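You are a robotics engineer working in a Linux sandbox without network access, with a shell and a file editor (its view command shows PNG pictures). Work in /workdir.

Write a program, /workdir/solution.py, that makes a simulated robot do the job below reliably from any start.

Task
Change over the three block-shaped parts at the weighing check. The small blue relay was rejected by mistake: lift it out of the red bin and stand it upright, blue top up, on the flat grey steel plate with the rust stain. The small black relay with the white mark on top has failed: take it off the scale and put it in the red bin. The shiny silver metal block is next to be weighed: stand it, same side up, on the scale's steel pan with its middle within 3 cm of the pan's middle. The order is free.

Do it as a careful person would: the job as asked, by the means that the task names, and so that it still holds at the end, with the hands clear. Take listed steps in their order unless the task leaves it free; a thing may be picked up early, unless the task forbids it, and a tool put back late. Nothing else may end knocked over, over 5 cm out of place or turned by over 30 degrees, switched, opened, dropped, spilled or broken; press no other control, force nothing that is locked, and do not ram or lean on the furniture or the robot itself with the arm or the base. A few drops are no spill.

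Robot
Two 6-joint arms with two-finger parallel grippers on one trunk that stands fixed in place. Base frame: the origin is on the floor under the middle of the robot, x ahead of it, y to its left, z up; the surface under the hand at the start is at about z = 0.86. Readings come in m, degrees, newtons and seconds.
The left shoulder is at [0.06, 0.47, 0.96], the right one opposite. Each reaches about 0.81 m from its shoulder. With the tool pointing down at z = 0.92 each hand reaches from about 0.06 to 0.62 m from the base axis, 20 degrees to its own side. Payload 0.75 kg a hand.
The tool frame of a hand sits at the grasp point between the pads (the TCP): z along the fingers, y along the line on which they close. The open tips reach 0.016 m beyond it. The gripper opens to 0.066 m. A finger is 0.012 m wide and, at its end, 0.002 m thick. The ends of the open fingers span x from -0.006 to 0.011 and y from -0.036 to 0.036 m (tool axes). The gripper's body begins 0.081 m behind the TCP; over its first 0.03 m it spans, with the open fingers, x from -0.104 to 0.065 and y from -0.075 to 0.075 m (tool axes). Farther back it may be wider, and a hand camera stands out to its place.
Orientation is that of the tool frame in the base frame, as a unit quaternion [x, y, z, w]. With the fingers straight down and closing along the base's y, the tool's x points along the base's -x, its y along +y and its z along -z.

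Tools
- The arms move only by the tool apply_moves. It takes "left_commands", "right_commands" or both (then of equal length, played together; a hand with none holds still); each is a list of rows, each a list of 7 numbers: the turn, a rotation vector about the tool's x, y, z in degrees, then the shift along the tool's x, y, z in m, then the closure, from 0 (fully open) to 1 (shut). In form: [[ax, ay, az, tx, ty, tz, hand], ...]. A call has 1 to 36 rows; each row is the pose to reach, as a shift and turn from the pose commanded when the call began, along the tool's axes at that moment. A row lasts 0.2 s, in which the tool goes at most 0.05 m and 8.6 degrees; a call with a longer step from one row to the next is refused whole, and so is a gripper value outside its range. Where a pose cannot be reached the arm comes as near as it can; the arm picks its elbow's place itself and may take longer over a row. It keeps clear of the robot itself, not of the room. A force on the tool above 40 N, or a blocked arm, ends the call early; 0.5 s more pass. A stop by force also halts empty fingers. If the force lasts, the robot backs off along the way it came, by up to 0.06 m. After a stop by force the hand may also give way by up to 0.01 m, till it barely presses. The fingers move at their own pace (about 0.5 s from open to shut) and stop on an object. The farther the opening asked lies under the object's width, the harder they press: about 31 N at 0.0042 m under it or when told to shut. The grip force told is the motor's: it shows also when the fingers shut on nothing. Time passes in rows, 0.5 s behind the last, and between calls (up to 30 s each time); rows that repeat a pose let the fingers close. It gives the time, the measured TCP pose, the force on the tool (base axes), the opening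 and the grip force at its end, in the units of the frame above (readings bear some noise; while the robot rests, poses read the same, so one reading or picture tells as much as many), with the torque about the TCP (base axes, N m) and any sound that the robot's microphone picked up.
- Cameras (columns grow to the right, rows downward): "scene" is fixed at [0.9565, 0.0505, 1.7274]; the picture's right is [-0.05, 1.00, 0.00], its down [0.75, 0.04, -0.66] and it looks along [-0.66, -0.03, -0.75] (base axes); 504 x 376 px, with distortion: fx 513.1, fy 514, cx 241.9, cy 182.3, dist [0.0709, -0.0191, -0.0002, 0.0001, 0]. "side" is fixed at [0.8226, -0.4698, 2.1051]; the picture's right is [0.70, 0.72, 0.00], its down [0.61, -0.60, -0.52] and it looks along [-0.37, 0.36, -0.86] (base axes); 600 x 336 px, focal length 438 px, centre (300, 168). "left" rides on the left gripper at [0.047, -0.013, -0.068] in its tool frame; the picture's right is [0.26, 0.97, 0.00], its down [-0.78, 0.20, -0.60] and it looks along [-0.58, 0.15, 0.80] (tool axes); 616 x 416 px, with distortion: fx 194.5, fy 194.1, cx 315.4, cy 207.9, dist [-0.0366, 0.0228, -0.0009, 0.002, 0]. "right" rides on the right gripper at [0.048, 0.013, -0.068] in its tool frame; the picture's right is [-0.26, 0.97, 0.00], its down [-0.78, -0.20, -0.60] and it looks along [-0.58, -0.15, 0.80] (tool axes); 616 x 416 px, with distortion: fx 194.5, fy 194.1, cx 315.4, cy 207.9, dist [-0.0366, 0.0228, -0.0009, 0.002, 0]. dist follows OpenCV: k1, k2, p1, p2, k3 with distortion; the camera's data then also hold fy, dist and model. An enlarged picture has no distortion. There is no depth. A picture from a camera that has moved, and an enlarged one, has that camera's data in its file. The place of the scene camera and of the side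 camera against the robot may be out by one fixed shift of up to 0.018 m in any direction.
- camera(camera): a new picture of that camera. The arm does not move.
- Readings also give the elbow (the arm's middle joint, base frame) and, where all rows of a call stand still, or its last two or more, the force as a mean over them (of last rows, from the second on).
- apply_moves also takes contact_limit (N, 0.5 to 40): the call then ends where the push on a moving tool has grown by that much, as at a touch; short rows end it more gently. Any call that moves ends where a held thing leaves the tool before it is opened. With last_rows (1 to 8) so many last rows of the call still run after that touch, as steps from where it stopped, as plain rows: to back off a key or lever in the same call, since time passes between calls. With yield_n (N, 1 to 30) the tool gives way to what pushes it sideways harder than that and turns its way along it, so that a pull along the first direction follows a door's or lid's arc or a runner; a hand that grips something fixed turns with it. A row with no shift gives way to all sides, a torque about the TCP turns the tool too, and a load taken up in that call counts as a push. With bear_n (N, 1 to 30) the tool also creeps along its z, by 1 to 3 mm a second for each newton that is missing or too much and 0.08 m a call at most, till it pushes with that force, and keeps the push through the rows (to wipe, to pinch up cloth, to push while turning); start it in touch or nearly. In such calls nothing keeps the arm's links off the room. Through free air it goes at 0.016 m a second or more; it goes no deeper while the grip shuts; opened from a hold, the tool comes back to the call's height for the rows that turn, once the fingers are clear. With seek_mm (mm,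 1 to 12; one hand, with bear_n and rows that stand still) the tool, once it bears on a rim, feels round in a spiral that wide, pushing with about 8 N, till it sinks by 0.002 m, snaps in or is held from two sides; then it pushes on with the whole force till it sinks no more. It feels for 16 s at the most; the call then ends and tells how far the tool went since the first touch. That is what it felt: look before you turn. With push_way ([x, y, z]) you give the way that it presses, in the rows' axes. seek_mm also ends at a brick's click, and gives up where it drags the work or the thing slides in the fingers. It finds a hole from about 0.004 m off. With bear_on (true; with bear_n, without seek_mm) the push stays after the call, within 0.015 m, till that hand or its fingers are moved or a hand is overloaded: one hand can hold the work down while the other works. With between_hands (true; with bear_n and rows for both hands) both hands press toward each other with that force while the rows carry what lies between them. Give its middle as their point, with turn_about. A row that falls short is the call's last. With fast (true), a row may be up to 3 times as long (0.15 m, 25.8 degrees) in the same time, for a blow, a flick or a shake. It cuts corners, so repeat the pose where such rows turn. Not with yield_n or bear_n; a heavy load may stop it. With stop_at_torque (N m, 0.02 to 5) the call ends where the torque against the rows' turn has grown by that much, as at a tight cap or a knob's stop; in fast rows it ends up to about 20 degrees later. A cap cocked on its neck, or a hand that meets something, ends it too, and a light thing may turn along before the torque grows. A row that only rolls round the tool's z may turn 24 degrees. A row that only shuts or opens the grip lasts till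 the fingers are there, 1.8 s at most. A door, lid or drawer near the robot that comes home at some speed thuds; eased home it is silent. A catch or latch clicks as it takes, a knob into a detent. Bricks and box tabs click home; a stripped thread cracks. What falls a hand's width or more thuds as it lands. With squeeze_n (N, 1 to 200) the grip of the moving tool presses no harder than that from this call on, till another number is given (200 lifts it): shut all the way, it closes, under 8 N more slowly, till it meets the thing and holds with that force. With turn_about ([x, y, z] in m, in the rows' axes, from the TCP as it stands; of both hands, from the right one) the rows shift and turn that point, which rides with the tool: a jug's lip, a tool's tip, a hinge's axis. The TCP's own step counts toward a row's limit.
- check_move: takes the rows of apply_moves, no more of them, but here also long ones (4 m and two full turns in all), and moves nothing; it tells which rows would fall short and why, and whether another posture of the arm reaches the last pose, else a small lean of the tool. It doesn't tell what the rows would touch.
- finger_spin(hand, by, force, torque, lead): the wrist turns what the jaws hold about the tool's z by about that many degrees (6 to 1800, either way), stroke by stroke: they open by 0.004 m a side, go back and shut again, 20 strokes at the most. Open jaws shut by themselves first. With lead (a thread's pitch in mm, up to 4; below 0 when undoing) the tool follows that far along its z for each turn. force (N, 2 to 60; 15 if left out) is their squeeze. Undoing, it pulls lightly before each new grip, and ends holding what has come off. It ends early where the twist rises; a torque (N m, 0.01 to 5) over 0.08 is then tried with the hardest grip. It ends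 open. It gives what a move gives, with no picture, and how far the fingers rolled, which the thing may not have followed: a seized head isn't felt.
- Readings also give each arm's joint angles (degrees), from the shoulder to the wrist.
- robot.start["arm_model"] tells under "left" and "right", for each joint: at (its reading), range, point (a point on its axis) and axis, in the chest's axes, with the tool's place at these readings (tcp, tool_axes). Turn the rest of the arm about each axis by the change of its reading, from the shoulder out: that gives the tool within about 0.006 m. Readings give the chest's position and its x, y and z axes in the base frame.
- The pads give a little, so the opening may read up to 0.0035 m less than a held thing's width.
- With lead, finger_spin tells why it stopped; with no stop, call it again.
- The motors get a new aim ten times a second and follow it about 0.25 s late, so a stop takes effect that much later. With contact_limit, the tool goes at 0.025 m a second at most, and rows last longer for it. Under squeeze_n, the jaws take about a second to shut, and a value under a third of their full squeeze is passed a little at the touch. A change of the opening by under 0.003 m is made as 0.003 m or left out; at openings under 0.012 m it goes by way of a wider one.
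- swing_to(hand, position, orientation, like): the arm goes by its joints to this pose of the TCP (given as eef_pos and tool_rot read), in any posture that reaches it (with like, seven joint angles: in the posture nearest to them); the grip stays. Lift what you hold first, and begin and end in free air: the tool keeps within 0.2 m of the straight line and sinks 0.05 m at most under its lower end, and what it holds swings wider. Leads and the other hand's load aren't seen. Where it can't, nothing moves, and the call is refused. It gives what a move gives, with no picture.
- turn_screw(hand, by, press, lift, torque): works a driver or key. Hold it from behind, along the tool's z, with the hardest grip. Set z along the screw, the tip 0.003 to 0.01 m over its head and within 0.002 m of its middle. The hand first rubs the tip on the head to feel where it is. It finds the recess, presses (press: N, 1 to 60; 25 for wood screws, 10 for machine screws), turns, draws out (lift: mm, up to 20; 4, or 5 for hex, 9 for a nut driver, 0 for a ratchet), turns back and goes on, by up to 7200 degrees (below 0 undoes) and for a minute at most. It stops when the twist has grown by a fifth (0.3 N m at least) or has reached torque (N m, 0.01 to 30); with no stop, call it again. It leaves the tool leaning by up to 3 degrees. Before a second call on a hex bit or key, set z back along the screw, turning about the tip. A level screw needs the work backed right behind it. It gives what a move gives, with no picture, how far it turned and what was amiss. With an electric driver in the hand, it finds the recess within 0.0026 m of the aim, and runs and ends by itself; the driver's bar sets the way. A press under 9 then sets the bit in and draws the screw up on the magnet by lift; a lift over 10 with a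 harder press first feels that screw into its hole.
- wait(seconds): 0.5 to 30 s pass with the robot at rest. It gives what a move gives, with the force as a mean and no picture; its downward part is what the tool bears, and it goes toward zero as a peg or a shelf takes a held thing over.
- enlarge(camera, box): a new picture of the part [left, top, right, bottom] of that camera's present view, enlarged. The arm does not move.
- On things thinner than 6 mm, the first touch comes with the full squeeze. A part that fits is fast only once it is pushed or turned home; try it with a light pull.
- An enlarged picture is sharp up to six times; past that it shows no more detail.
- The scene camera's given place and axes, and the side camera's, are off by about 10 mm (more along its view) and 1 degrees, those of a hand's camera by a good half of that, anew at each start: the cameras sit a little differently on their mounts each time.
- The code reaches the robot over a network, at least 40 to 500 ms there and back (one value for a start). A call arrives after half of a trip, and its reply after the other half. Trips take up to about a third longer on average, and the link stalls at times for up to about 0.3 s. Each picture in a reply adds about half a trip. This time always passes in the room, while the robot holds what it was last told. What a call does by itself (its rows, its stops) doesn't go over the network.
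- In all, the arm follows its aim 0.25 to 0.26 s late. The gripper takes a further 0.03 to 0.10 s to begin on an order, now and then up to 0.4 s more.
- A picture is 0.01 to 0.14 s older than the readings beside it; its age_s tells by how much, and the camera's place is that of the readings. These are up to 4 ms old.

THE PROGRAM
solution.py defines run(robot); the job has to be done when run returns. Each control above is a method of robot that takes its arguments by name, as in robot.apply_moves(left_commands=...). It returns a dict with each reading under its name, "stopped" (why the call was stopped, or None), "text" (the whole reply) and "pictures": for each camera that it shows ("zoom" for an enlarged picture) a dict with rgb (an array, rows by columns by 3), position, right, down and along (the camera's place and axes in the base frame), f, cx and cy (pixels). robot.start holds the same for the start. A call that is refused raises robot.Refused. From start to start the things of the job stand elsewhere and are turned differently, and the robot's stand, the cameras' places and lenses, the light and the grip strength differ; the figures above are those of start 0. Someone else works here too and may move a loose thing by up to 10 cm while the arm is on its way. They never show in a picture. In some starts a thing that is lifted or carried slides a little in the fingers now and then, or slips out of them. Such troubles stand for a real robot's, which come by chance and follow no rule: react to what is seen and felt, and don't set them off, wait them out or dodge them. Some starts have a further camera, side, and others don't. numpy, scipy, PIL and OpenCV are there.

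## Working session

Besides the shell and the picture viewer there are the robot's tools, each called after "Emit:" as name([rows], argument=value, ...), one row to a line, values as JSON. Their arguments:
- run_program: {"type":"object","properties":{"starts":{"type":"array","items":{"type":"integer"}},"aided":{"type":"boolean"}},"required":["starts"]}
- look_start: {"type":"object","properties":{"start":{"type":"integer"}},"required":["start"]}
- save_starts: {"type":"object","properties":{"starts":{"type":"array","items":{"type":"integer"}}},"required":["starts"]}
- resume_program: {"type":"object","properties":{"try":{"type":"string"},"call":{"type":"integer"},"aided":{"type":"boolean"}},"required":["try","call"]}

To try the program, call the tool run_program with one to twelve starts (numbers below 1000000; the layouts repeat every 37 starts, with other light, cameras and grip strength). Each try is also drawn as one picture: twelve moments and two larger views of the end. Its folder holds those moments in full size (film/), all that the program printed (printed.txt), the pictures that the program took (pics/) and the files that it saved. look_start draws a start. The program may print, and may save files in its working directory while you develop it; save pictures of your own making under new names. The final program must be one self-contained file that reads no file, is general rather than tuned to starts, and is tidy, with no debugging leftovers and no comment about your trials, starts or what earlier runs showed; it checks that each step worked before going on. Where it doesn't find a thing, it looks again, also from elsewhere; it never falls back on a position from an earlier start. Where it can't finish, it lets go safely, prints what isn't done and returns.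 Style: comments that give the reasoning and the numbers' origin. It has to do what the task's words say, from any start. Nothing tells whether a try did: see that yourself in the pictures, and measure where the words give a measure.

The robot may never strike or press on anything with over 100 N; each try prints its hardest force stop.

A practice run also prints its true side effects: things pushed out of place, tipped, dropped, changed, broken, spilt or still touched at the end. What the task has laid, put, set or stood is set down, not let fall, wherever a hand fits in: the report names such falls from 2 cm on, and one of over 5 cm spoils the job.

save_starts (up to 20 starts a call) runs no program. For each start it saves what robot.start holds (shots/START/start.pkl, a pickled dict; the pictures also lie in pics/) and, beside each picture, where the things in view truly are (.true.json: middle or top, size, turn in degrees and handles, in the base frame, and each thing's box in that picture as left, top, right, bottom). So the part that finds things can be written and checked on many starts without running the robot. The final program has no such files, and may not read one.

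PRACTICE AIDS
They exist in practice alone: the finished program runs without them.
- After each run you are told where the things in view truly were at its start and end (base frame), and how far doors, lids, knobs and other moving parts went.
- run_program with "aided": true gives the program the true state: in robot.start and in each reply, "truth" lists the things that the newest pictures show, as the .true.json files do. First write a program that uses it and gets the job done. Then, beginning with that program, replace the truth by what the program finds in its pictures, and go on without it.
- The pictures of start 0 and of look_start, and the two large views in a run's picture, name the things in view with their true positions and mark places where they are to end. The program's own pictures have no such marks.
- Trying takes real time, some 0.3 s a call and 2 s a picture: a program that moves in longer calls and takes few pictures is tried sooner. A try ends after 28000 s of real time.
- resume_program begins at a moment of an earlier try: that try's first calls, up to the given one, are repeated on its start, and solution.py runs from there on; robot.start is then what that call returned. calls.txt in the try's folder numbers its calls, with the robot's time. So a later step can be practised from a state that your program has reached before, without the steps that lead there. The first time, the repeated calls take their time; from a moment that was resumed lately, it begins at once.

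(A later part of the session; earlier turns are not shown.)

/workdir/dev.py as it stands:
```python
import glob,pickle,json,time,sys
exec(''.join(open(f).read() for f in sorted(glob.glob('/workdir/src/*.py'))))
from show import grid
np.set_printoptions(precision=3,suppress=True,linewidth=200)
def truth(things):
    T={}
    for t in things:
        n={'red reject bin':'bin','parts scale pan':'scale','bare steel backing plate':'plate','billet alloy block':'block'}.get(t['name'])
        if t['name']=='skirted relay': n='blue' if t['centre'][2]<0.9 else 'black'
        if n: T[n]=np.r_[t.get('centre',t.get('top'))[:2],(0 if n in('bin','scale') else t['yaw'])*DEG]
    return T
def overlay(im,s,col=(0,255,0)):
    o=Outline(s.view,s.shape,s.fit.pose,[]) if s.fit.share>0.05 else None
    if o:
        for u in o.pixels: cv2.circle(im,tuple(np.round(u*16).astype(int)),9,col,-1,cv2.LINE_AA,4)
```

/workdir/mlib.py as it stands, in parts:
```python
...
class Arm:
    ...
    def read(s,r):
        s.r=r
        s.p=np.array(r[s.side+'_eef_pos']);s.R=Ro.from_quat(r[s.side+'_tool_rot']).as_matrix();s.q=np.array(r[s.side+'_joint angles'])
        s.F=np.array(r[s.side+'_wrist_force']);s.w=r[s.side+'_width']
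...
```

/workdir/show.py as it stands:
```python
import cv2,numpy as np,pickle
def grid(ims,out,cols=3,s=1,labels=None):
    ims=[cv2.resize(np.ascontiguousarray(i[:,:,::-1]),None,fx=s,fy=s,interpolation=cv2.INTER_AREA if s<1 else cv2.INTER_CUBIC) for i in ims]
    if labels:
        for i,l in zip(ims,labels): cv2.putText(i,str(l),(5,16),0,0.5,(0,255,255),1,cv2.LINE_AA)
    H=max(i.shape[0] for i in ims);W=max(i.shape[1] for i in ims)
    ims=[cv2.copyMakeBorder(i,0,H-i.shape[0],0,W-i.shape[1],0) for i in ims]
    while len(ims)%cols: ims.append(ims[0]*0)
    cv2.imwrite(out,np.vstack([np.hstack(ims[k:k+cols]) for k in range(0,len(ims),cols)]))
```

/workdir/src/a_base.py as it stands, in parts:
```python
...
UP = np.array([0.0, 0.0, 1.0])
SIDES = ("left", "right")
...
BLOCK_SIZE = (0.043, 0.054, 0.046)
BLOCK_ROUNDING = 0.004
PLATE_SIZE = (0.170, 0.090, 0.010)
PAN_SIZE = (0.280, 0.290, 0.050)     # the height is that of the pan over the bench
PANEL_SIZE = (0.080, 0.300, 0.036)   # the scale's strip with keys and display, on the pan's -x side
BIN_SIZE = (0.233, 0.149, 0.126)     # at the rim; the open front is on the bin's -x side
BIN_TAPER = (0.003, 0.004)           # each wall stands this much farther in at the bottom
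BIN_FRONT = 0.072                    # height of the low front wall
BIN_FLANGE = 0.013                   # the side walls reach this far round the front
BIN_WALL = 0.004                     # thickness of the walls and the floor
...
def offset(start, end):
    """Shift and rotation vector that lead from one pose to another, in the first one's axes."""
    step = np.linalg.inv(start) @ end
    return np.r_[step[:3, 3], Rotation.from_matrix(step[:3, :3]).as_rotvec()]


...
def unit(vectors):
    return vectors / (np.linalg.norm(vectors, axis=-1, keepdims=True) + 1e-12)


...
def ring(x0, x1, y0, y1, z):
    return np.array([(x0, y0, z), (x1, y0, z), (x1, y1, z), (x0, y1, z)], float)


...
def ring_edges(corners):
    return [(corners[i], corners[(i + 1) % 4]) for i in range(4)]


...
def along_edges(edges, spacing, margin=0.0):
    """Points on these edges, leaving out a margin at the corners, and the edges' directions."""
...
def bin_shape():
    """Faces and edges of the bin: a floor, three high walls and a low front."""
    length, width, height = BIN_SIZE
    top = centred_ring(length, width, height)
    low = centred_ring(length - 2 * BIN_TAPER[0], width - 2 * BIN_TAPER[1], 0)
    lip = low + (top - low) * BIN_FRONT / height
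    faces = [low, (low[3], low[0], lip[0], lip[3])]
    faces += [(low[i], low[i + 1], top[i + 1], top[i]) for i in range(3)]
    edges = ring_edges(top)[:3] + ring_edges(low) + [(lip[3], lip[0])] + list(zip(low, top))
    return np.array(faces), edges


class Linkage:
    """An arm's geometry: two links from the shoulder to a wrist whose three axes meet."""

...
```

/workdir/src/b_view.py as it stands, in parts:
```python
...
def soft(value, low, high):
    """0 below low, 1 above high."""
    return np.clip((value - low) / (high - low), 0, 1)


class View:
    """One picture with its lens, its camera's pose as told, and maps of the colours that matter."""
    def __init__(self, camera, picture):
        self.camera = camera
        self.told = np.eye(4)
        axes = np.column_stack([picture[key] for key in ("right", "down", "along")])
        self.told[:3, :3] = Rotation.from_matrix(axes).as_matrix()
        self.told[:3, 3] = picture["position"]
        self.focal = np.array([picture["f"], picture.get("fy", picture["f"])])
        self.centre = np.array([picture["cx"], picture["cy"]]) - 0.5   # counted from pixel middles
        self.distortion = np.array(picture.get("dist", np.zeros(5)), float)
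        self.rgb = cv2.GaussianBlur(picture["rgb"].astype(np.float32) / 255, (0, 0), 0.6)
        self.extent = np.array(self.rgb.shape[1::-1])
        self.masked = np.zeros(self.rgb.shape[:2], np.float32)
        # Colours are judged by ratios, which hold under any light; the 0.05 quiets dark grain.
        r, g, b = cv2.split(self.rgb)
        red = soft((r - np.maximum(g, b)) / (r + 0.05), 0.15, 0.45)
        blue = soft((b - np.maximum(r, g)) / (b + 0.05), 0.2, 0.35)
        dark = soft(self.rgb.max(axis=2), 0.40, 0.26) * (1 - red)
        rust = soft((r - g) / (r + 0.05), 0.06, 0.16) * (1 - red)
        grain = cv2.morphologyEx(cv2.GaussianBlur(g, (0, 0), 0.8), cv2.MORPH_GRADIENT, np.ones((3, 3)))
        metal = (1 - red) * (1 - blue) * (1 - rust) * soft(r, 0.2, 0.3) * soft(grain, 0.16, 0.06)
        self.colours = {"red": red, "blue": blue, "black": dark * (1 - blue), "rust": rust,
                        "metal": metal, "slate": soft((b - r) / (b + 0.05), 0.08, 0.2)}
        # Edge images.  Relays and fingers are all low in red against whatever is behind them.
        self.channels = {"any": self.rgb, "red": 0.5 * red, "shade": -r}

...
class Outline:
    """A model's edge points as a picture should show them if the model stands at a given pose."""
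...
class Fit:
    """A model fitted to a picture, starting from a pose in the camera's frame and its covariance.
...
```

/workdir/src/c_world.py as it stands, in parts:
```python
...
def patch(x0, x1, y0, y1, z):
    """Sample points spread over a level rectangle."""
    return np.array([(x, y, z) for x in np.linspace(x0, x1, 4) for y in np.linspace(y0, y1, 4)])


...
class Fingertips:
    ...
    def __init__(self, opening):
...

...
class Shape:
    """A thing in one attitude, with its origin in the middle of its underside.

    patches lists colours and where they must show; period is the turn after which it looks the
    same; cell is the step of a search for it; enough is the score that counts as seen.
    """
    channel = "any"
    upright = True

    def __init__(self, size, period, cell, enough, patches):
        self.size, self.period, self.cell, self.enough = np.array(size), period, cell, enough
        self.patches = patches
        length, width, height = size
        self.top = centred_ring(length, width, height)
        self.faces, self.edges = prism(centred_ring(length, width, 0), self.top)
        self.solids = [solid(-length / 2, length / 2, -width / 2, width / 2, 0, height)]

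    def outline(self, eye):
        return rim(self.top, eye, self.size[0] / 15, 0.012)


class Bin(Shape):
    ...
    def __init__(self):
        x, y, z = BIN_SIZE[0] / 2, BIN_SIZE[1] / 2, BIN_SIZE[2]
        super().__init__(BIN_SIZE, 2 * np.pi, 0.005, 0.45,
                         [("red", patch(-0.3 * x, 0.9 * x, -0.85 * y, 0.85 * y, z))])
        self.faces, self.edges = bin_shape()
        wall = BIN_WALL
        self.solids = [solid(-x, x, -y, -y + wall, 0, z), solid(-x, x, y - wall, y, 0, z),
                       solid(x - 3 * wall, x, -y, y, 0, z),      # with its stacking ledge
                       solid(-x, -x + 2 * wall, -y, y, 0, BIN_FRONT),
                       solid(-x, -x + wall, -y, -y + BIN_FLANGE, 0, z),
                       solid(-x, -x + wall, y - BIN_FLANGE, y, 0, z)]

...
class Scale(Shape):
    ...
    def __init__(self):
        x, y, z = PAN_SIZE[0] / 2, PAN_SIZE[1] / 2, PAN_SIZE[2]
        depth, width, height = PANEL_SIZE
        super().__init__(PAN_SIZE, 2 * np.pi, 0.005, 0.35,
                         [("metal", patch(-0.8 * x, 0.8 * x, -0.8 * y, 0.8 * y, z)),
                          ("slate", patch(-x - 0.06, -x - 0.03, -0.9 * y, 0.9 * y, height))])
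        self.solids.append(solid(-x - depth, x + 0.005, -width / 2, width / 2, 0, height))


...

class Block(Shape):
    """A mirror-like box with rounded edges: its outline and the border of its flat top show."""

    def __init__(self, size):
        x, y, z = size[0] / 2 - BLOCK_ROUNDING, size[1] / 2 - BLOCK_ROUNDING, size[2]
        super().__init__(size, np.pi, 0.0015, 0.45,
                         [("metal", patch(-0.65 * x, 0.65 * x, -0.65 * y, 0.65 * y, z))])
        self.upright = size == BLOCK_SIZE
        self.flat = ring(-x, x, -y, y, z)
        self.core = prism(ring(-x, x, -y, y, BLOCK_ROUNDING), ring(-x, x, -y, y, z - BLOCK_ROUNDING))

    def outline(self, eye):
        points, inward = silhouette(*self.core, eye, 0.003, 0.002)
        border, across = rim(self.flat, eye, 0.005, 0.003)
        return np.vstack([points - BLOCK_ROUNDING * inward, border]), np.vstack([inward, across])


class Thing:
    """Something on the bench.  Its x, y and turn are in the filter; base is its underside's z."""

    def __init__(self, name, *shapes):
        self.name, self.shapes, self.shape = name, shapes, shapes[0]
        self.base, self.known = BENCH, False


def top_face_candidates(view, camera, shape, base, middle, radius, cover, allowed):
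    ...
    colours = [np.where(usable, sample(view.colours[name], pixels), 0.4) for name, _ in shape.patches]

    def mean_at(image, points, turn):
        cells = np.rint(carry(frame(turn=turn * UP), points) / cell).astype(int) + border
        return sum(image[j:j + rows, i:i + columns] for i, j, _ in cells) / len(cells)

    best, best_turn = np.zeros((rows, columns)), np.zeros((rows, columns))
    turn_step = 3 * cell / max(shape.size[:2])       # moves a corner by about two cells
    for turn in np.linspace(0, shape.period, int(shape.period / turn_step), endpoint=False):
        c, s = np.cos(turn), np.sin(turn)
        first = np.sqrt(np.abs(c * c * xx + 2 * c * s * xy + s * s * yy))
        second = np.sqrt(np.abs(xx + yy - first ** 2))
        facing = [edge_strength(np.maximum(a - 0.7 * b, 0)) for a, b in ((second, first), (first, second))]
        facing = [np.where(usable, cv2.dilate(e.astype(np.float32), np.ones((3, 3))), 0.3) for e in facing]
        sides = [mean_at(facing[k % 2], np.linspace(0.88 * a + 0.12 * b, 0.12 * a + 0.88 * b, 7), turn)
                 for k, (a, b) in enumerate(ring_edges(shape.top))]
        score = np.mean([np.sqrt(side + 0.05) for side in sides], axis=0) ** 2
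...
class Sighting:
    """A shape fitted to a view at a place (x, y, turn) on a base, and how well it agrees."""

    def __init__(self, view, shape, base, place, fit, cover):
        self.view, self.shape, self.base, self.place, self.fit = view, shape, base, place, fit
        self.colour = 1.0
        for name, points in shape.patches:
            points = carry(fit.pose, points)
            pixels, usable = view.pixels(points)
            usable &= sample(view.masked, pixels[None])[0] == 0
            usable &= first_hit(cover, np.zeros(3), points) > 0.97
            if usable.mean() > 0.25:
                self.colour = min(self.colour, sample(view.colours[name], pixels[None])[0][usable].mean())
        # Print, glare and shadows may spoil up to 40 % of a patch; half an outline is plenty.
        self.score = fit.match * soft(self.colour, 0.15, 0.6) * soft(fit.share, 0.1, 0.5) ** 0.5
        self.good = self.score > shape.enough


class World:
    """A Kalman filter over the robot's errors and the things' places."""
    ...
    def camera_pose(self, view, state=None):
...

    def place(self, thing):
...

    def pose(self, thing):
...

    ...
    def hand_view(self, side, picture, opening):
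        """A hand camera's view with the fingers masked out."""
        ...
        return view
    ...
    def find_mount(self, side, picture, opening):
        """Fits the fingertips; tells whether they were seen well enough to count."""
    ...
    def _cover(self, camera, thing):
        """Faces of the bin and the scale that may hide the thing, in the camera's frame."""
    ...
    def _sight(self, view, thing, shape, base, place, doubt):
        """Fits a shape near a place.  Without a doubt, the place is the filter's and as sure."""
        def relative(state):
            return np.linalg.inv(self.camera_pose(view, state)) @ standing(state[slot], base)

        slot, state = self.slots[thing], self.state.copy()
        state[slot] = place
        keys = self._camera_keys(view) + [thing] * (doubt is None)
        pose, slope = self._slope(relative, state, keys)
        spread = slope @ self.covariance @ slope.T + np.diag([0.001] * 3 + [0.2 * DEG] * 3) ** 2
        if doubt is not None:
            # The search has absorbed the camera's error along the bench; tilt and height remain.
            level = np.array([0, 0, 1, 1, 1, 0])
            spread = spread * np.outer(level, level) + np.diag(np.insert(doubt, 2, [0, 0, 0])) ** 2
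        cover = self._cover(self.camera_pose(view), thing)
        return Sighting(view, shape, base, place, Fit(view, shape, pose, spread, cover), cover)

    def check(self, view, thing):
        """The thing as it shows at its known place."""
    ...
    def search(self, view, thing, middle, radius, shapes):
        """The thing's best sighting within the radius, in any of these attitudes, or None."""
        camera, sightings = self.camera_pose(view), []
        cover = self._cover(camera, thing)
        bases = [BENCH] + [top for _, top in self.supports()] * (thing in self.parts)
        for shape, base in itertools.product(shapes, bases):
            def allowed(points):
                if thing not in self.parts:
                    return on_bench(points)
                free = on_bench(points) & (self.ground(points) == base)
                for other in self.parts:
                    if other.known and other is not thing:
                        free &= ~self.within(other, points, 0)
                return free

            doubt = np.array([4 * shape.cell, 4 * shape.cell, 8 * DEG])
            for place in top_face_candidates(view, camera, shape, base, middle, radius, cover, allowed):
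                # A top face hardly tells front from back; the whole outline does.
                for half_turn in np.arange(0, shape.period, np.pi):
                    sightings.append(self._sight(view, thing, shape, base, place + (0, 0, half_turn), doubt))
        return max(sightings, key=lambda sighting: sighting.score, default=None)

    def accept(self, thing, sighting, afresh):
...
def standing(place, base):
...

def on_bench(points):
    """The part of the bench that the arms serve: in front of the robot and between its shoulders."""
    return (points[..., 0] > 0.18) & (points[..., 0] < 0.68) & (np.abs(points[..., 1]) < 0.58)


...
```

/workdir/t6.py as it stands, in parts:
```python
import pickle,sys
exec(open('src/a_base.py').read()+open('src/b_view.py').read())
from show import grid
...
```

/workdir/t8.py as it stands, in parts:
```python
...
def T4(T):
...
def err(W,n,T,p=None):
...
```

```bash
cd /workdir && python3 - <<'E'
s=open('src/a_base.py').read()
s=s.replace("BIN_SIZE = (0.233, 0.149, 0.126) ","BIN_SIZE = (0.231, 0.148, 0.127) ").replace("BIN_TAPER = (0.003, 0.004) ","BIN_TAPER = (0.004, 0.005) ").replace("BIN_FRONT = 0.072","BIN_FRONT = 0.083").replace("BIN_FLANGE = 0.013","BIN_FLANGE = 0.015")
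s=s.replace('''    """Faces and edges of the bin: a floor, three high walls and a low front."""''','''    """Faces and edges of the bin: a floor, three high walls and a low front between flanges."""''')
s=s.replace('''list(zip(low, top))
    return np.array(faces), edges''','''list(zip(low, top))
    for corner, inward in ((0, BIN_FLANGE), (3, -BIN_FLANGE)):
        foot, head = lip[corner] + (0, inward, 0), top[corner] + (0, inward, 0)
        faces.append((lip[corner], foot, head, top[corner]))
        edges.append((foot, head))
    return np.array(faces), edges''')
open('src/a_base.py','w').write(s)
s=open('src/b_view.py').read()
s=s.replace('''        self.colours = {"red": red, "blue": blue, "black": dark * (1 - blue), "rust": rust,
                        "metal": metal, "slate": soft((b - r) / (b + 0.05), 0.08, 0.2)}''','''        slate = soft(g, 0.65, 0.5) * soft((b - r) / (b + 0.05), -0.1, -0.02)
        self.colours = {"red": red, "blue": blue, "black": dark * (1 - blue), "rust": rust,
                        "metal": metal, "slate": slate}''')
open('src/b_view.py','w').write(s)
s=open('src/c_world.py').read()
s=s.replace("""                # A top face hardly tells front from back; the whole outline does.
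                for half_turn in np.arange(0, shape.period, np.pi):
                    sightings.append(self._sight(view, thing, shape, base, place + (0, 0, half_turn), doubt))
""","""                sightings.append(self._sight(view, thing, shape, base, place, doubt))
""")
s=s.replace("""    patches lists colours and where they must show; period is the turn after which it looks the
    same; cell is the step of a search for it; enough is the score that counts as seen.
""","""    patches lists colours and where they must show; period is the range of turns to tell apart;
    cell is the step of a search for it; enough is the score that counts as seen.  The bin's and
    the scale's fronts are on the worker's side, so half a turn covers them.
""")
s=s.replace("super().__init__(BIN_SIZE, 2 * np.pi,","super().__init__(BIN_SIZE, np.pi,").replace("super().__init__(PAN_SIZE, 2 * np.pi,","super().__init__(PAN_SIZE, np.pi,")
s=s.replace("""patch(-x - 0.06, -x - 0.03, -0.9 * y, 0.9 * y, height))""","""patch(-x - 0.06, -x - 0.025, -0.9 * y, -0.25 * y, height))""")
s=s.replace("for turn in np.linspace(0, shape.period, int(shape.period / turn_step), endpoint=False):","for turn in np.linspace(-0.5, 0.5, int(shape.period / turn_step), endpoint=False) * shape.period:")
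s=s.replace('''    def __init__(self, view, shape, base, place, fit, cover):
        self.view, self.shape, self.base, self.place, self.fit = view, shape, base, place, fit
''','''    def __init__(self, view, camera, shape, base, fit, cover):
        self.view, self.shape, self.base, self.fit = view, shape, base, fit
        self.place = place_of(camera @ fit.pose)
''')
s=s.replace('''        self.score = fit.match * soft(self.colour, 0.15, 0.6) * soft(fit.share, 0.1, 0.5) ** 0.5
        self.good = self.score > shape.enough
''','''        likeness = fit.match * soft(self.colour, 0.15, 0.6)
        self.score = likeness * soft(fit.share, 0.1, 0.5) ** 0.5
        self.good = self.score > shape.enough
        # A view speaks for or against the thing by how much of it shows, in full from 60 pixels.
        pixels = shape.size.max() * view.focal[0] / np.linalg.norm(fit.pose[:3, 3])
        self.weight = soft(fit.share, 0.15, 0.6) * min(pixels / 60, 1)
        self.evidence = self.weight * (likeness - shape.enough)
''')
s=s.replace('''        cover = self._cover(self.camera_pose(view), thing)
        return Sighting(view, shape, base, place, Fit(view, shape, pose, spread, cover), cover)''','''        camera = self.camera_pose(view)
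        cover = self._cover(camera, thing)
        return Sighting(view, camera, shape, base, Fit(view, shape, pose, spread, cover), cover)''')
s=s.replace('''"""The thing's best sighting within the radius, in any of these attitudes, or None."""''','''"""Sightings of the thing within the radius, in any of these attitudes."""''')
s=s.replace('''        return max(sightings, key=lambda sighting: sighting.score, default=None)
''','''        return sightings

    def locate(self, thing, views, middle, radius, shapes):
        """Finds the thing anew, at the place that the views together speak for most."""
        found = [sighting for view in views for sighting in self.search(view, thing, middle, radius, shapes)]
        found = sorted((s for s in found if s.good), key=lambda s: -s.evidence)[:6]
        trials = [[first] + [self._sight(view, thing, first.shape, first.base, first.place, self.LOOSE)
                             for view in views if view is not first.view] for first in found]
        best = max(trials, key=lambda trial: sum(s.evidence for s in trial), default=[])
        self.dbg=[(round(sum(s.evidence for s in t),2),t[0].place[:2].round(2)) for t in trials]
        thing.known = sum(s.evidence for s in best) > 0
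        for sighting in best if thing.known else []:
            if sighting.good:
                self.accept(thing, sighting, afresh=sighting is best[0])
        return thing.known
''')
s=s.replace('''def on_bench(points):''','''def place_of(pose):
    return np.array([pose[0, 3], pose[1, 3], np.arctan2(pose[1, 0], pose[0, 0])])


def on_bench(points):''')
open('src/c_world.py','w').write(s)
E
cat > t7.py <<'E'
from dev import *
from t8 import err
for st in map(int,sys.argv[1:]):
    S=pickle.load(open(f'shots/{st}/start.pkl','rb'))
    T=truth(sum([json.load(open(f'shots/{st}/pics/000_{c}.true.json'))['things'] for c in S['pictures']],[]))
    W=World(S);t0=time.time();out=[]
    for h in SIDES: out.append('m%d'%W.find_mount(h,S['pictures'][h],0.066))
    fixed=[View(c,S['pictures'][c]) for c in ('scene','side') if c in S['pictures']];hands=[W.hand_view(h,S['pictures'][h],0.066) for h in SIDES]
    for n in ('bin','scale'): W.locate(getattr(W,n),fixed[:1],(0.43,0),0.58,getattr(W,n).shapes[:1])
    for v in fixed[1:]+hands:
        for th in (W.bin,W.scale):
            if not th.known: continue
            s=W.check(v,th);out.append('%.1f'%s.score)
            if s.good: W.accept(th,s,False)
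    for n in ('plate','blue','black','block'):
        th=getattr(W,n);ok=W.locate(th,fixed[:1]+hands,(0.43,0),0.58,th.shapes[:1])
        d=sorted(W.dbg,key=lambda a:-a[0]);oth=[a for a,p in d if np.linalg.norm(p-T[n][:2])>0.02]
        out.append('| %s %s %s/%s'%(n[:3],err(W,n,T) if ok else 'NONE',d[0][0] if d else '-',oth[0] if oth else '-'))
    print(st,err(W,'bin',T),err(W,'scale',T),' '.join(out),'%.0fs'%(time.time()-t0),flush=True)
E
export OMP_NUM_THREADS=1 OPENBLAS_NUM_THREADS=1; python3 t7.py 0 1 2 3 4 5 6 7 8 9 > v/o1 2>&1 & python3 t7.py 10 11 12 13 14 15 16 17 18 19 > v/o2 2>&1; wait; cat v/o1 v/o2 | tr -s ' '
```

```text
0 -12, 8/ 0 -12, 9/ 0 m1 m1 0.9 0.9 0.9 0.6 0.8 0.8 | pla -2, 2/ 0 0.92/- | blu -2, 2/ -2 0.31/- | bla -3, 1/ -1 0.35/-0.04 | blo -60,-62/ 73 0.13/0.13 12s
1 -11, 12/ 1 -7, 11/ 1 m1 m1 0.9 0.9 1.0 0.4 0.9 0.9 | pla -2, -3/ 1 0.75/- | blu -1, -1/ -2 0.22/0.01 | bla 2, -2/ 6 0.33/-0.08 | blo -53,-138/ 54 0.14/0.14 11s
2 9, 1/ 1 12, -1/ 1 m1 m1 0.8 0.9 0.9 0.7 0.0 0.6 | pla 0, 1/ 0 0.57/- | blu 1, 4/ -3 0.23/0.08 | bla 4, 2/ -3 0.2/-0.01 | blo -34,-124/-87 0.07/0.07 10s
3 6, -3/ -0 1, -4/ -0 m1 m1 0.8 0.9 0.7 0.0 0.9 0.9 | pla 6, -2/ -0 0.84/- | blu 1, -5/ 5 0.1/-0.12 | bla 1, -6/ 2 0.25/- | blo 4, -3/ 1 0.07/-0.08 10s
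4 -5, 4/ 0 -4, 1/ 0 m1 m1 0.9 0.9 0.9 0.8 0.0 0.4 | pla -1, 1/ -0 0.33/- | blu 2, 3/ 1 0.13/-0.13 | bla 3, -3/-15 0.14/0.14 | blo -6, -0/ 3 0.15/0.01 10s
5 2, 2/ 0 4, 1/ 0 m1 m1 0.8 0.7 1.0 0.6 0.0 0.4 | pla 8, -4/ 0 0.57/- | blu 9, -2/ -1 0.22/- | bla 16, -4/ -3 0.23/0.17 | blo -37,-135/-62 0.08/0.08 10s
6 3, 3/ 0 2, 3/ 0 m1 m1 0.6 0.9 0.9 0.4 0.8 0.7 | pla 9, 4/ -1 0.79/- | blu 8, 4/ -1 0.27/- | bla 5, 4/ 6 0.2/0.19 | blo -0, 4/ 0 0.13/0.08 11s
7 -19, -7/ 0 -16, -6/ 1 m1 m1 0.7 0.9 0.9 0.5 0.0 0.6 | pla -3, -9/ -0 0.53/- | blu -4, -7/ -4 0.12/- | bla -8, -9/ 8 0.02/-0.01 | blo -84,-152/ 20 0.09/0.09 10s
8 2, 0/ 0 1, -2/ 0 m1 m1 0.8 0.9 1.0 0.8 0.0 0.6 | pla 0, -3/ 1 0.45/0.02 | blu 1, -3/ 3 0.28/0.2 | bla 2, -4/ 0 0.37/0.3 | blo 2, 1/ -2 0.13/0.08 10s
9 3, -6/ -0 2, -6/ 0 m1 m1 0.8 0.9 1.0 0.5 0.0 0.4 | pla 5, -9/ 0 0.78/- | blu 5, -6/ -6 0.31/-0.08 | bla 7, -6/ -7 0.23/-0.07 | blo 4, -4/ -3 0.06/0.04 10s
10 6, -4/ -0 2, -6/ -0 m1 m1 0.9 0.9 0.9 0.3 0.0 0.6 | pla 2, -4/ 0 0.69/- | blu 1, -4/ 1 0.3/- | bla 3, -6/ -3 0.41/-0.21 | blo 25,-170/ 73 0.02/0.02 11s
11 -11, -0/ -0 -10, -0/ 0 m1 m1 0.6 0.8 0.9 0.7 0.8 0.8 | pla 3, -3/ -2 0.4/- | blu 1, -3/ 0 0.18/0.04 | bla -1, -4/ 0 0.29/-0.06 | blo -88,-198/-43 0.15/0.15 12s
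12 1, 6/ -0 -1, 6/ 0 m1 m1 0.8 0.8 1.0 0.5 0.0 0.7 | pla 5, 2/ -1 0.72/- | blu 5, 5/ -7 0.26/0.15 | bla 3, 4/ 3 0.12/0.08 | blo 2, 7/ -0 0.07/0.02 10s
13 12, 7/ -0 10, 7/ 0 m1 m1 0.9 0.9 1.0 0.8 0.0 0.6 | pla 14, 12/ -0 0.67/- | blu 13, 13/ 1 0.28/0.28 | bla 11, 6/ 4 0.29/0.22 | blo 11, 8/ -7 0.05/-0.12 10s
14 8, -6/ 0 7, -6/ -0 m1 m1 0.8 0.8 0.9 0.6 0.0 0.5 | pla 3, -9/ -1 0.41/- | blu 3, -7/ 4 0.2/0.13 | bla NONE -0.07/-0.07 | blo -18,-134/-71 0.05/0.05 10s
15 6, 3/ 0 5, 1/ 0 m1 m1 0.9 0.9 0.9 0.5 0.0 0.5 | pla 8, -1/ -0 0.42/- | blu 7, -2/ 4 0.12/-0.08 | bla 8, -4/ 4 0.29/0.25 | blo 3, 3/ -1 0.09/-0.12 10s
16 -4, -4/ 0 -4, -4/ 0 m1 m1 0.8 0.9 0.9 0.5 0.0 0.6 | pla -5, -3/ 0 0.5/- | blu -4, -3/ -2 0.23/-0.12 | bla -4, -4/ -1 0.21/0.01 | blo -2, -3/ -5 0.02/0.01 10s
17 1, -2/ 0 -1, -3/ 0 m1 m1 0.9 0.9 0.9 0.8 0.0 0.6 | pla 1, -3/ -0 0.66/- | blu 1, -3/ 1 0.27/-0.17 | bla 1, -3/ -6 0.31/-0.04 | blo -0, -2/ 1 0.07/0.05 10s
18 4, -5/ -0 2, -4/ 0 m1 m1 0.7 0.9 0.9 0.8 0.0 0.3 | pla 9, -8/ -0 0.71/- | blu 7, -6/ -0 0.17/- | bla 2, -4/ 1 0.16/0.08 | blo -16,-114/-45 0.05/0.05 10s
19 -2, 1/ 0 -2, 0/ 0 m1 m1 0.9 0.7 1.0 0.5 0.0 0.6 | pla -6, 2/ 1 0.53/- | blu -3, 1/ -1 0.25/0.13 | bla -0, -2/ -3 0.14/0.12 | blo -2, 0/ -6 0.11/0.07 10s
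```

```bash
cd /workdir && cat > t11.py <<'E'
from t8 import *
R2=pickle.load(open('reg2.pkl','rb'));ims=[];cache={}
n=sys.argv[1];cand=[]
for st,i,C in R2:
    if st not in cache: cache={st:pickle.load(open(f'runs/004_start{st}/log.pkl','rb'))}
    T,log,S=cache[st];T=T4(T);l=log[i];W=World(S);v=W.hand_view(l['side'],l['pic'],l['w']);th=getattr(W,n)
    base={'block':BENCH,'black':0.91,'blue':0.864,'plate':BENCH}[n]
    P=np.linalg.inv(C)@standing(T[n],base);o=Outline(v,th.shape,P,[])
    if o.share<0.8: continue
    f=Fit(v,th.shape,P,np.diag([0.002]*3+[0.005,0.005,0.03])**2,[]);s=Sighting(v,C,th.shape,base,f,[])
    c=o.pixels.mean(0);r=max(np.ptp(o.pixels,axis=0))*0.7+4;k=130/r
    A=np.array([[k,0,130-k*c[0]],[0,k,130-k*c[1]]]);im=cv2.warpAffine(l['pic']['rgb'],A,(260,260),flags=cv2.INTER_CUBIC)
    o=Outline(v,th.shape,f.pose,[])
    for u in o.pixels@A[:,:2].T+A[:,2]: cv2.circle(im,tuple(np.round(u*16).astype(int)),16,(0,255,0),-1,cv2.LINE_AA,4)
    cand.append((r,im,'%d/%d m%.2f c%.2f r%.0f'%(st,i,f.match,s.colour,r)))
cand.sort(key=lambda a:-a[0]);cand=cand[::max(1,len(cand)//18)][:18]
grid([c[1] for c in cand],'v/a.png',6,1,[c[2] for c in cand])
E
python3 t11.py block
```

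```text
(no output)
```

View /workdir/v/a.png

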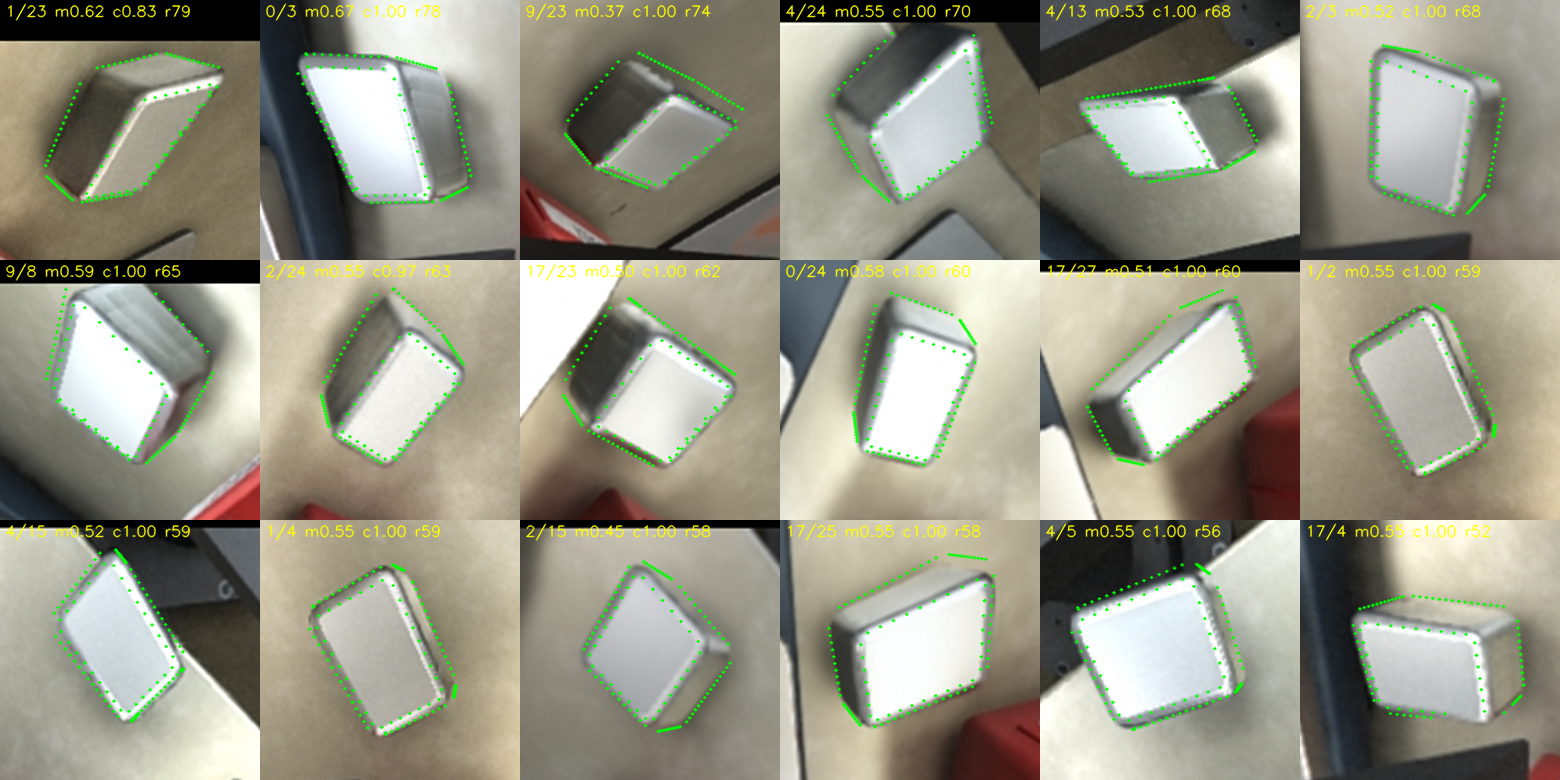

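```bash
cd /workdir && python3 - <<'E'
from dev import *
T,log=pickle.load(open('runs/003_start0/log.pkl','rb'))
for i,l in enumerate(log): print(i,l['tag'],l['side'],l['p'],l.get('w'),'dist' in l.get('pic',{}))
ims=[l['pic']['rgb'] for l in log if 'pic' in l and abs(l['p'][1]-0.035)<0.03 and l['p'][0]<0.34]
grid(ims[:6],'v/a.png',3,0.8)
E
```

```text
0 bin1 left [0.397 0.152 1.083] None True
1 bin1 left [0.397 0.152 1.083] None False
2 bin2 left [0.447 0.15  1.022] None True
3 bin2 left [0.447 0.15  1.022] None False
4 bin3 left [0.45  0.149 0.962] None True
5 bin3 left [0.45  0.149 0.962] None False
6 bin4 left [0.453 0.227 1.048] None True
7 bin4 left [0.453 0.227 1.048] None False
8 plate left [0.281 0.329 0.979] None True
9 blk0 left [0.295 0.037 1.023] None True
10 blk1 left [0.295 0.036 0.962] None True
11 blk1 left [0.295 0.036 0.962] None False
12 pan1 right [ 0.399 -0.174  1.104] None True
13 blk1 right [ 0.363 -0.172  0.992] None True
14 blk1 right [ 0.363 -0.172  0.992] None FalseTraceback (most recent call last):
  File "<stdin>", line 3, in <module>
KeyError: 'side'
```

View /workdir/v/a.png

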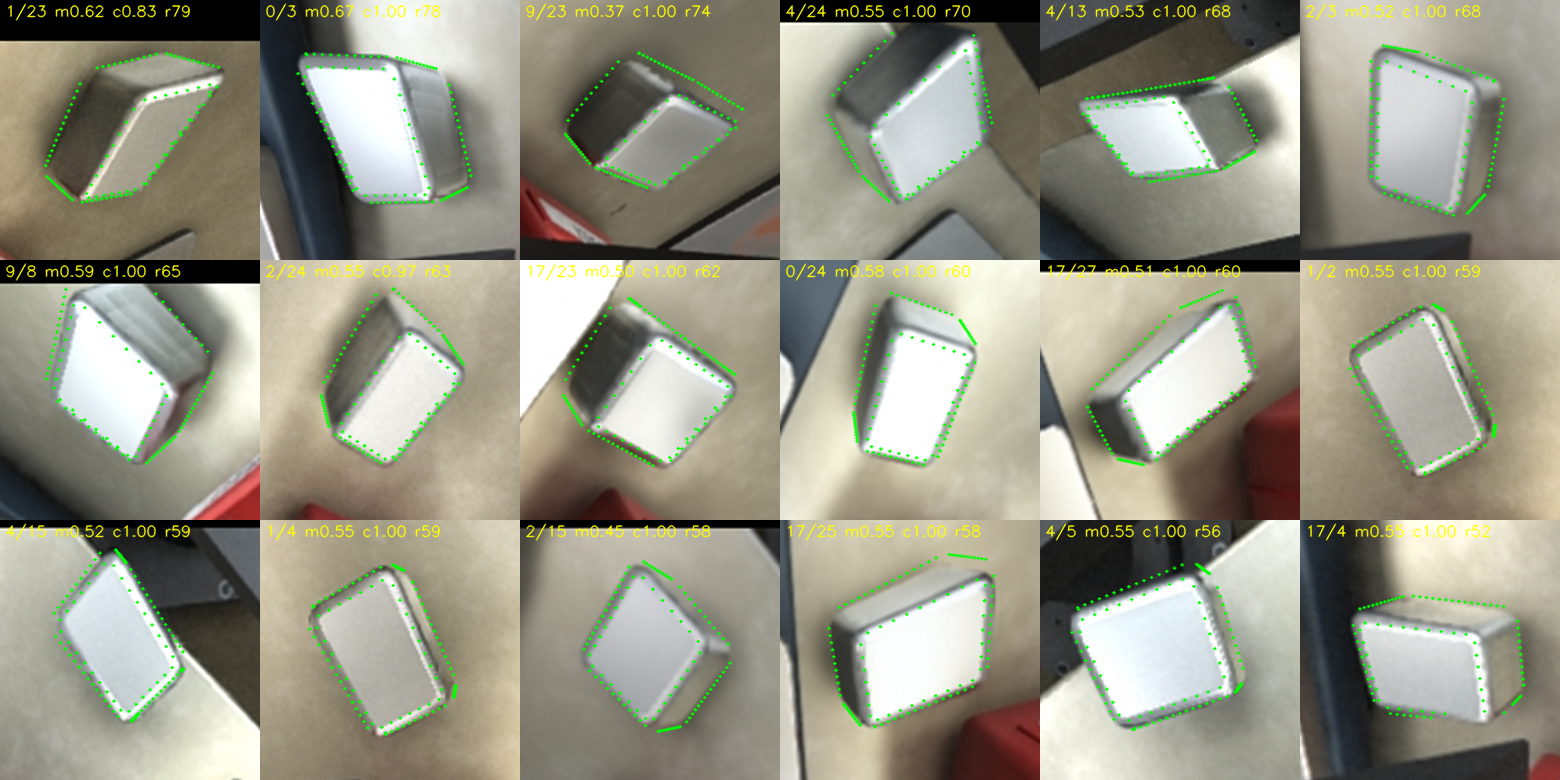

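```bash
cd /workdir && python3 - <<'E'
from dev import *
T,log=pickle.load(open('runs/003_start0/log.pkl','rb'))
grid([log[k]['pic']['rgb'] for k in (10,11)],'v/a.png',2,1)
E
```

```text
(no output)
```

View /workdir/v/a.png

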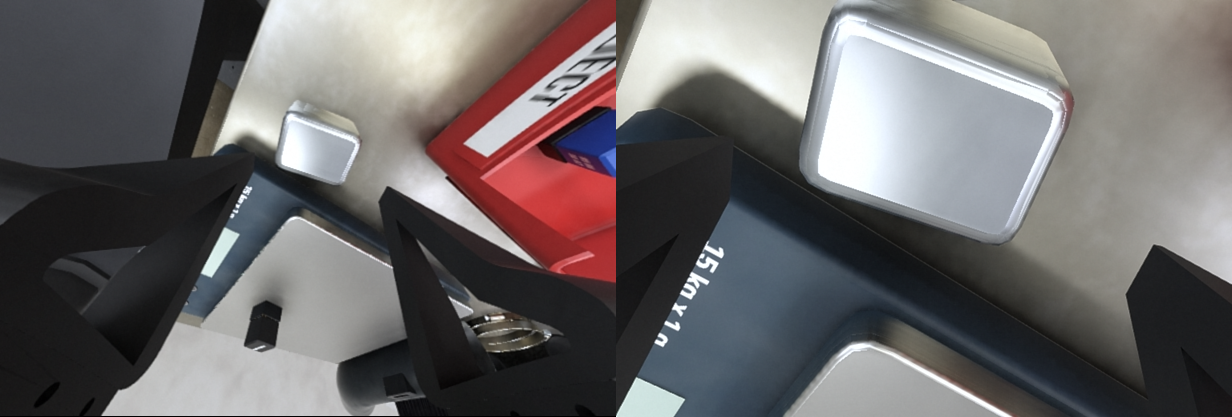

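```bash
cd /workdir && python3 - <<'E'
s=open('src/c_world.py').read()
a=s.index('class Block(Shape):');b=s.index('class Thing:')
s=s[:a]+'''class Block(Shape):
    """A shiny box with rounded edges.  Its sides mirror the bench and hardly show, but its top
    mirrors the ceiling and is bright as far round each edge as the mirrored ray still rises."""
    channel = "light"

    def __init__(self, size):
        x, y, z = size[0] / 2 - BLOCK_ROUNDING, size[1] / 2 - BLOCK_ROUNDING, size[2]
        super().__init__(size, np.pi, 0.0015, 0.5,
                         [("metal", patch(-0.65 * x, 0.65 * x, -0.65 * y, 0.65 * y, z))])
        self.upright = size == BLOCK_SIZE
        self.core = ring(-x, x, -y, y, z - BLOCK_ROUNDING)

    def outline(self, eye):
        points, ways = along_edges(ring_edges(self.core), 0.002, 0.001)
        toward = unit(eye - points - ways * ((eye - points) * ways).sum(axis=1, keepdims=True))
        outward = np.cross(ways, UP)
        normals = unit(toward + unit(outward + EL * UP))
        return points + BLOCK_ROUNDING * normals, np.cross(toward, ways)

EL=0.0
'''+s[b:]
open('src/c_world.py','w').write(s)
s=open('src/b_view.py').read()
s=s.replace('''"red": 0.5 * red, "shade": -r}''','''"red": 0.5 * red, "shade": -r, "light": g}''')
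open('src/b_view.py','w').write(s)
E
cat > t12.py <<'E'
from t8 import *
import dev
R2=pickle.load(open('reg2.pkl','rb'));D=[];cache={}
for st,i,C in R2:
    if st not in cache: cache={st:pickle.load(open(f'runs/004_start{st}/log.pkl','rb'))}
    T,log,S=cache[st];T=T4(T);l=log[i];W=World(S);v=W.hand_view(l['side'],l['pic'],l['w'])
    P=np.linalg.inv(C)@standing(T['block'],BENCH)
    if Outline(v,W.block.shape,P,[]).share>0.8 and np.linalg.norm(P[:3,3])<0.33: D.append((v,C,P))
print(len(D))
for rho in (0.004,0.005,0.006,0.007):
  for el in (0,0.3,0.6,1.0):
    dev.BLOCK_ROUNDING=rho;dev.EL=el;sh=Block(BLOCK_SIZE);m=[];e=[]
    for v,C,P in D:
        f=Fit(v,sh,P,np.diag([0.004,0.004,0.002,0.005,0.005,0.1])**2,[]);m.append(f.match);e.append(offset(P,f.pose))
    e=np.array(e);print(rho,el,'%.2f %.2f'%(np.mean(m),np.min(m)),(np.sqrt((e[:,:2]**2).mean())*1000).round(1),(e[:,2].mean()*1000).round(1),(e[:,5].mean()/DEG).round(1),(e[:,5].std()/DEG).round(1))
E
python3 t12.py
```

```text
24
0.004 0 0.60 0.49 2.5 -2.9 -0.9 1.0
0.004 0.3 0.66 0.52 2.0 -2.8 -0.7 1.1
0.004 0.6 0.70 0.55 1.5 -2.3 -0.5 1.2
0.004 1.0 0.73 0.55 1.2 -1.4 -0.7 1.1
0.005 0 0.64 0.53 2.4 -2.8 -0.7 1.1
0.005 0.3 0.71 0.56 1.8 -2.3 -0.5 1.2
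0.005 0.6 0.75 0.56 1.4 -1.1 -0.8 1.1
0.005 1.0 0.76 0.62 1.0 0.3 -1.1 0.8
0.006 0 0.69 0.54 2.3 -2.5 -0.7 1.1
0.006 0.3 0.75 0.55 1.7 -1.3 -0.7 1.1
0.006 0.6 0.77 0.62 1.2 0.2 -1.2 0.8
0.006 1.0 0.74 0.67 1.0 1.7 -1.5 0.6
0.007 0 0.72 0.54 2.2 -1.9 -0.6 1.2
0.007 0.3 0.77 0.60 1.5 -0.2 -1.1 0.9
0.007 0.6 0.76 0.67 1.1 1.4 -1.5 0.6
0.007 1.0 0.68 0.53 1.3 2.6 -1.4 0.8
```

```bash
cd /workdir && sed -i 's/^BLOCK_ROUNDING = 0.004/BLOCK_ROUNDING = 0.0055/' src/a_base.py && python3 - <<'E'
s=open('src/c_world.py').read()
s=s.replace("unit(outward + EL * UP))","unit(outward + 0.9 * UP))").replace("\nEL=0.0\n","\n")
s=s.replace("is bright as far round each edge as the mirrored ray still rises.","is bright as far round each edge as the mirrored ray rises by 40 degrees.")
open('src/c_world.py','w').write(s)
E
sed -i 's/cand=cand\[::max(1,len(cand)\/\/18)\]\[:18\]/cand=cand[::max(1,len(cand)\/\/12)][:12]/' t11.py; python3 t11.py black; cp v/a.png v/b.png; python3 t11.py blue; python3 -c "
import cv2,numpy as np
cv2.imwrite('v/a.png',np.vstack([cv2.imread('v/b.png'),cv2.imread('v/a.png')]))"
```

```text
(no output)
```

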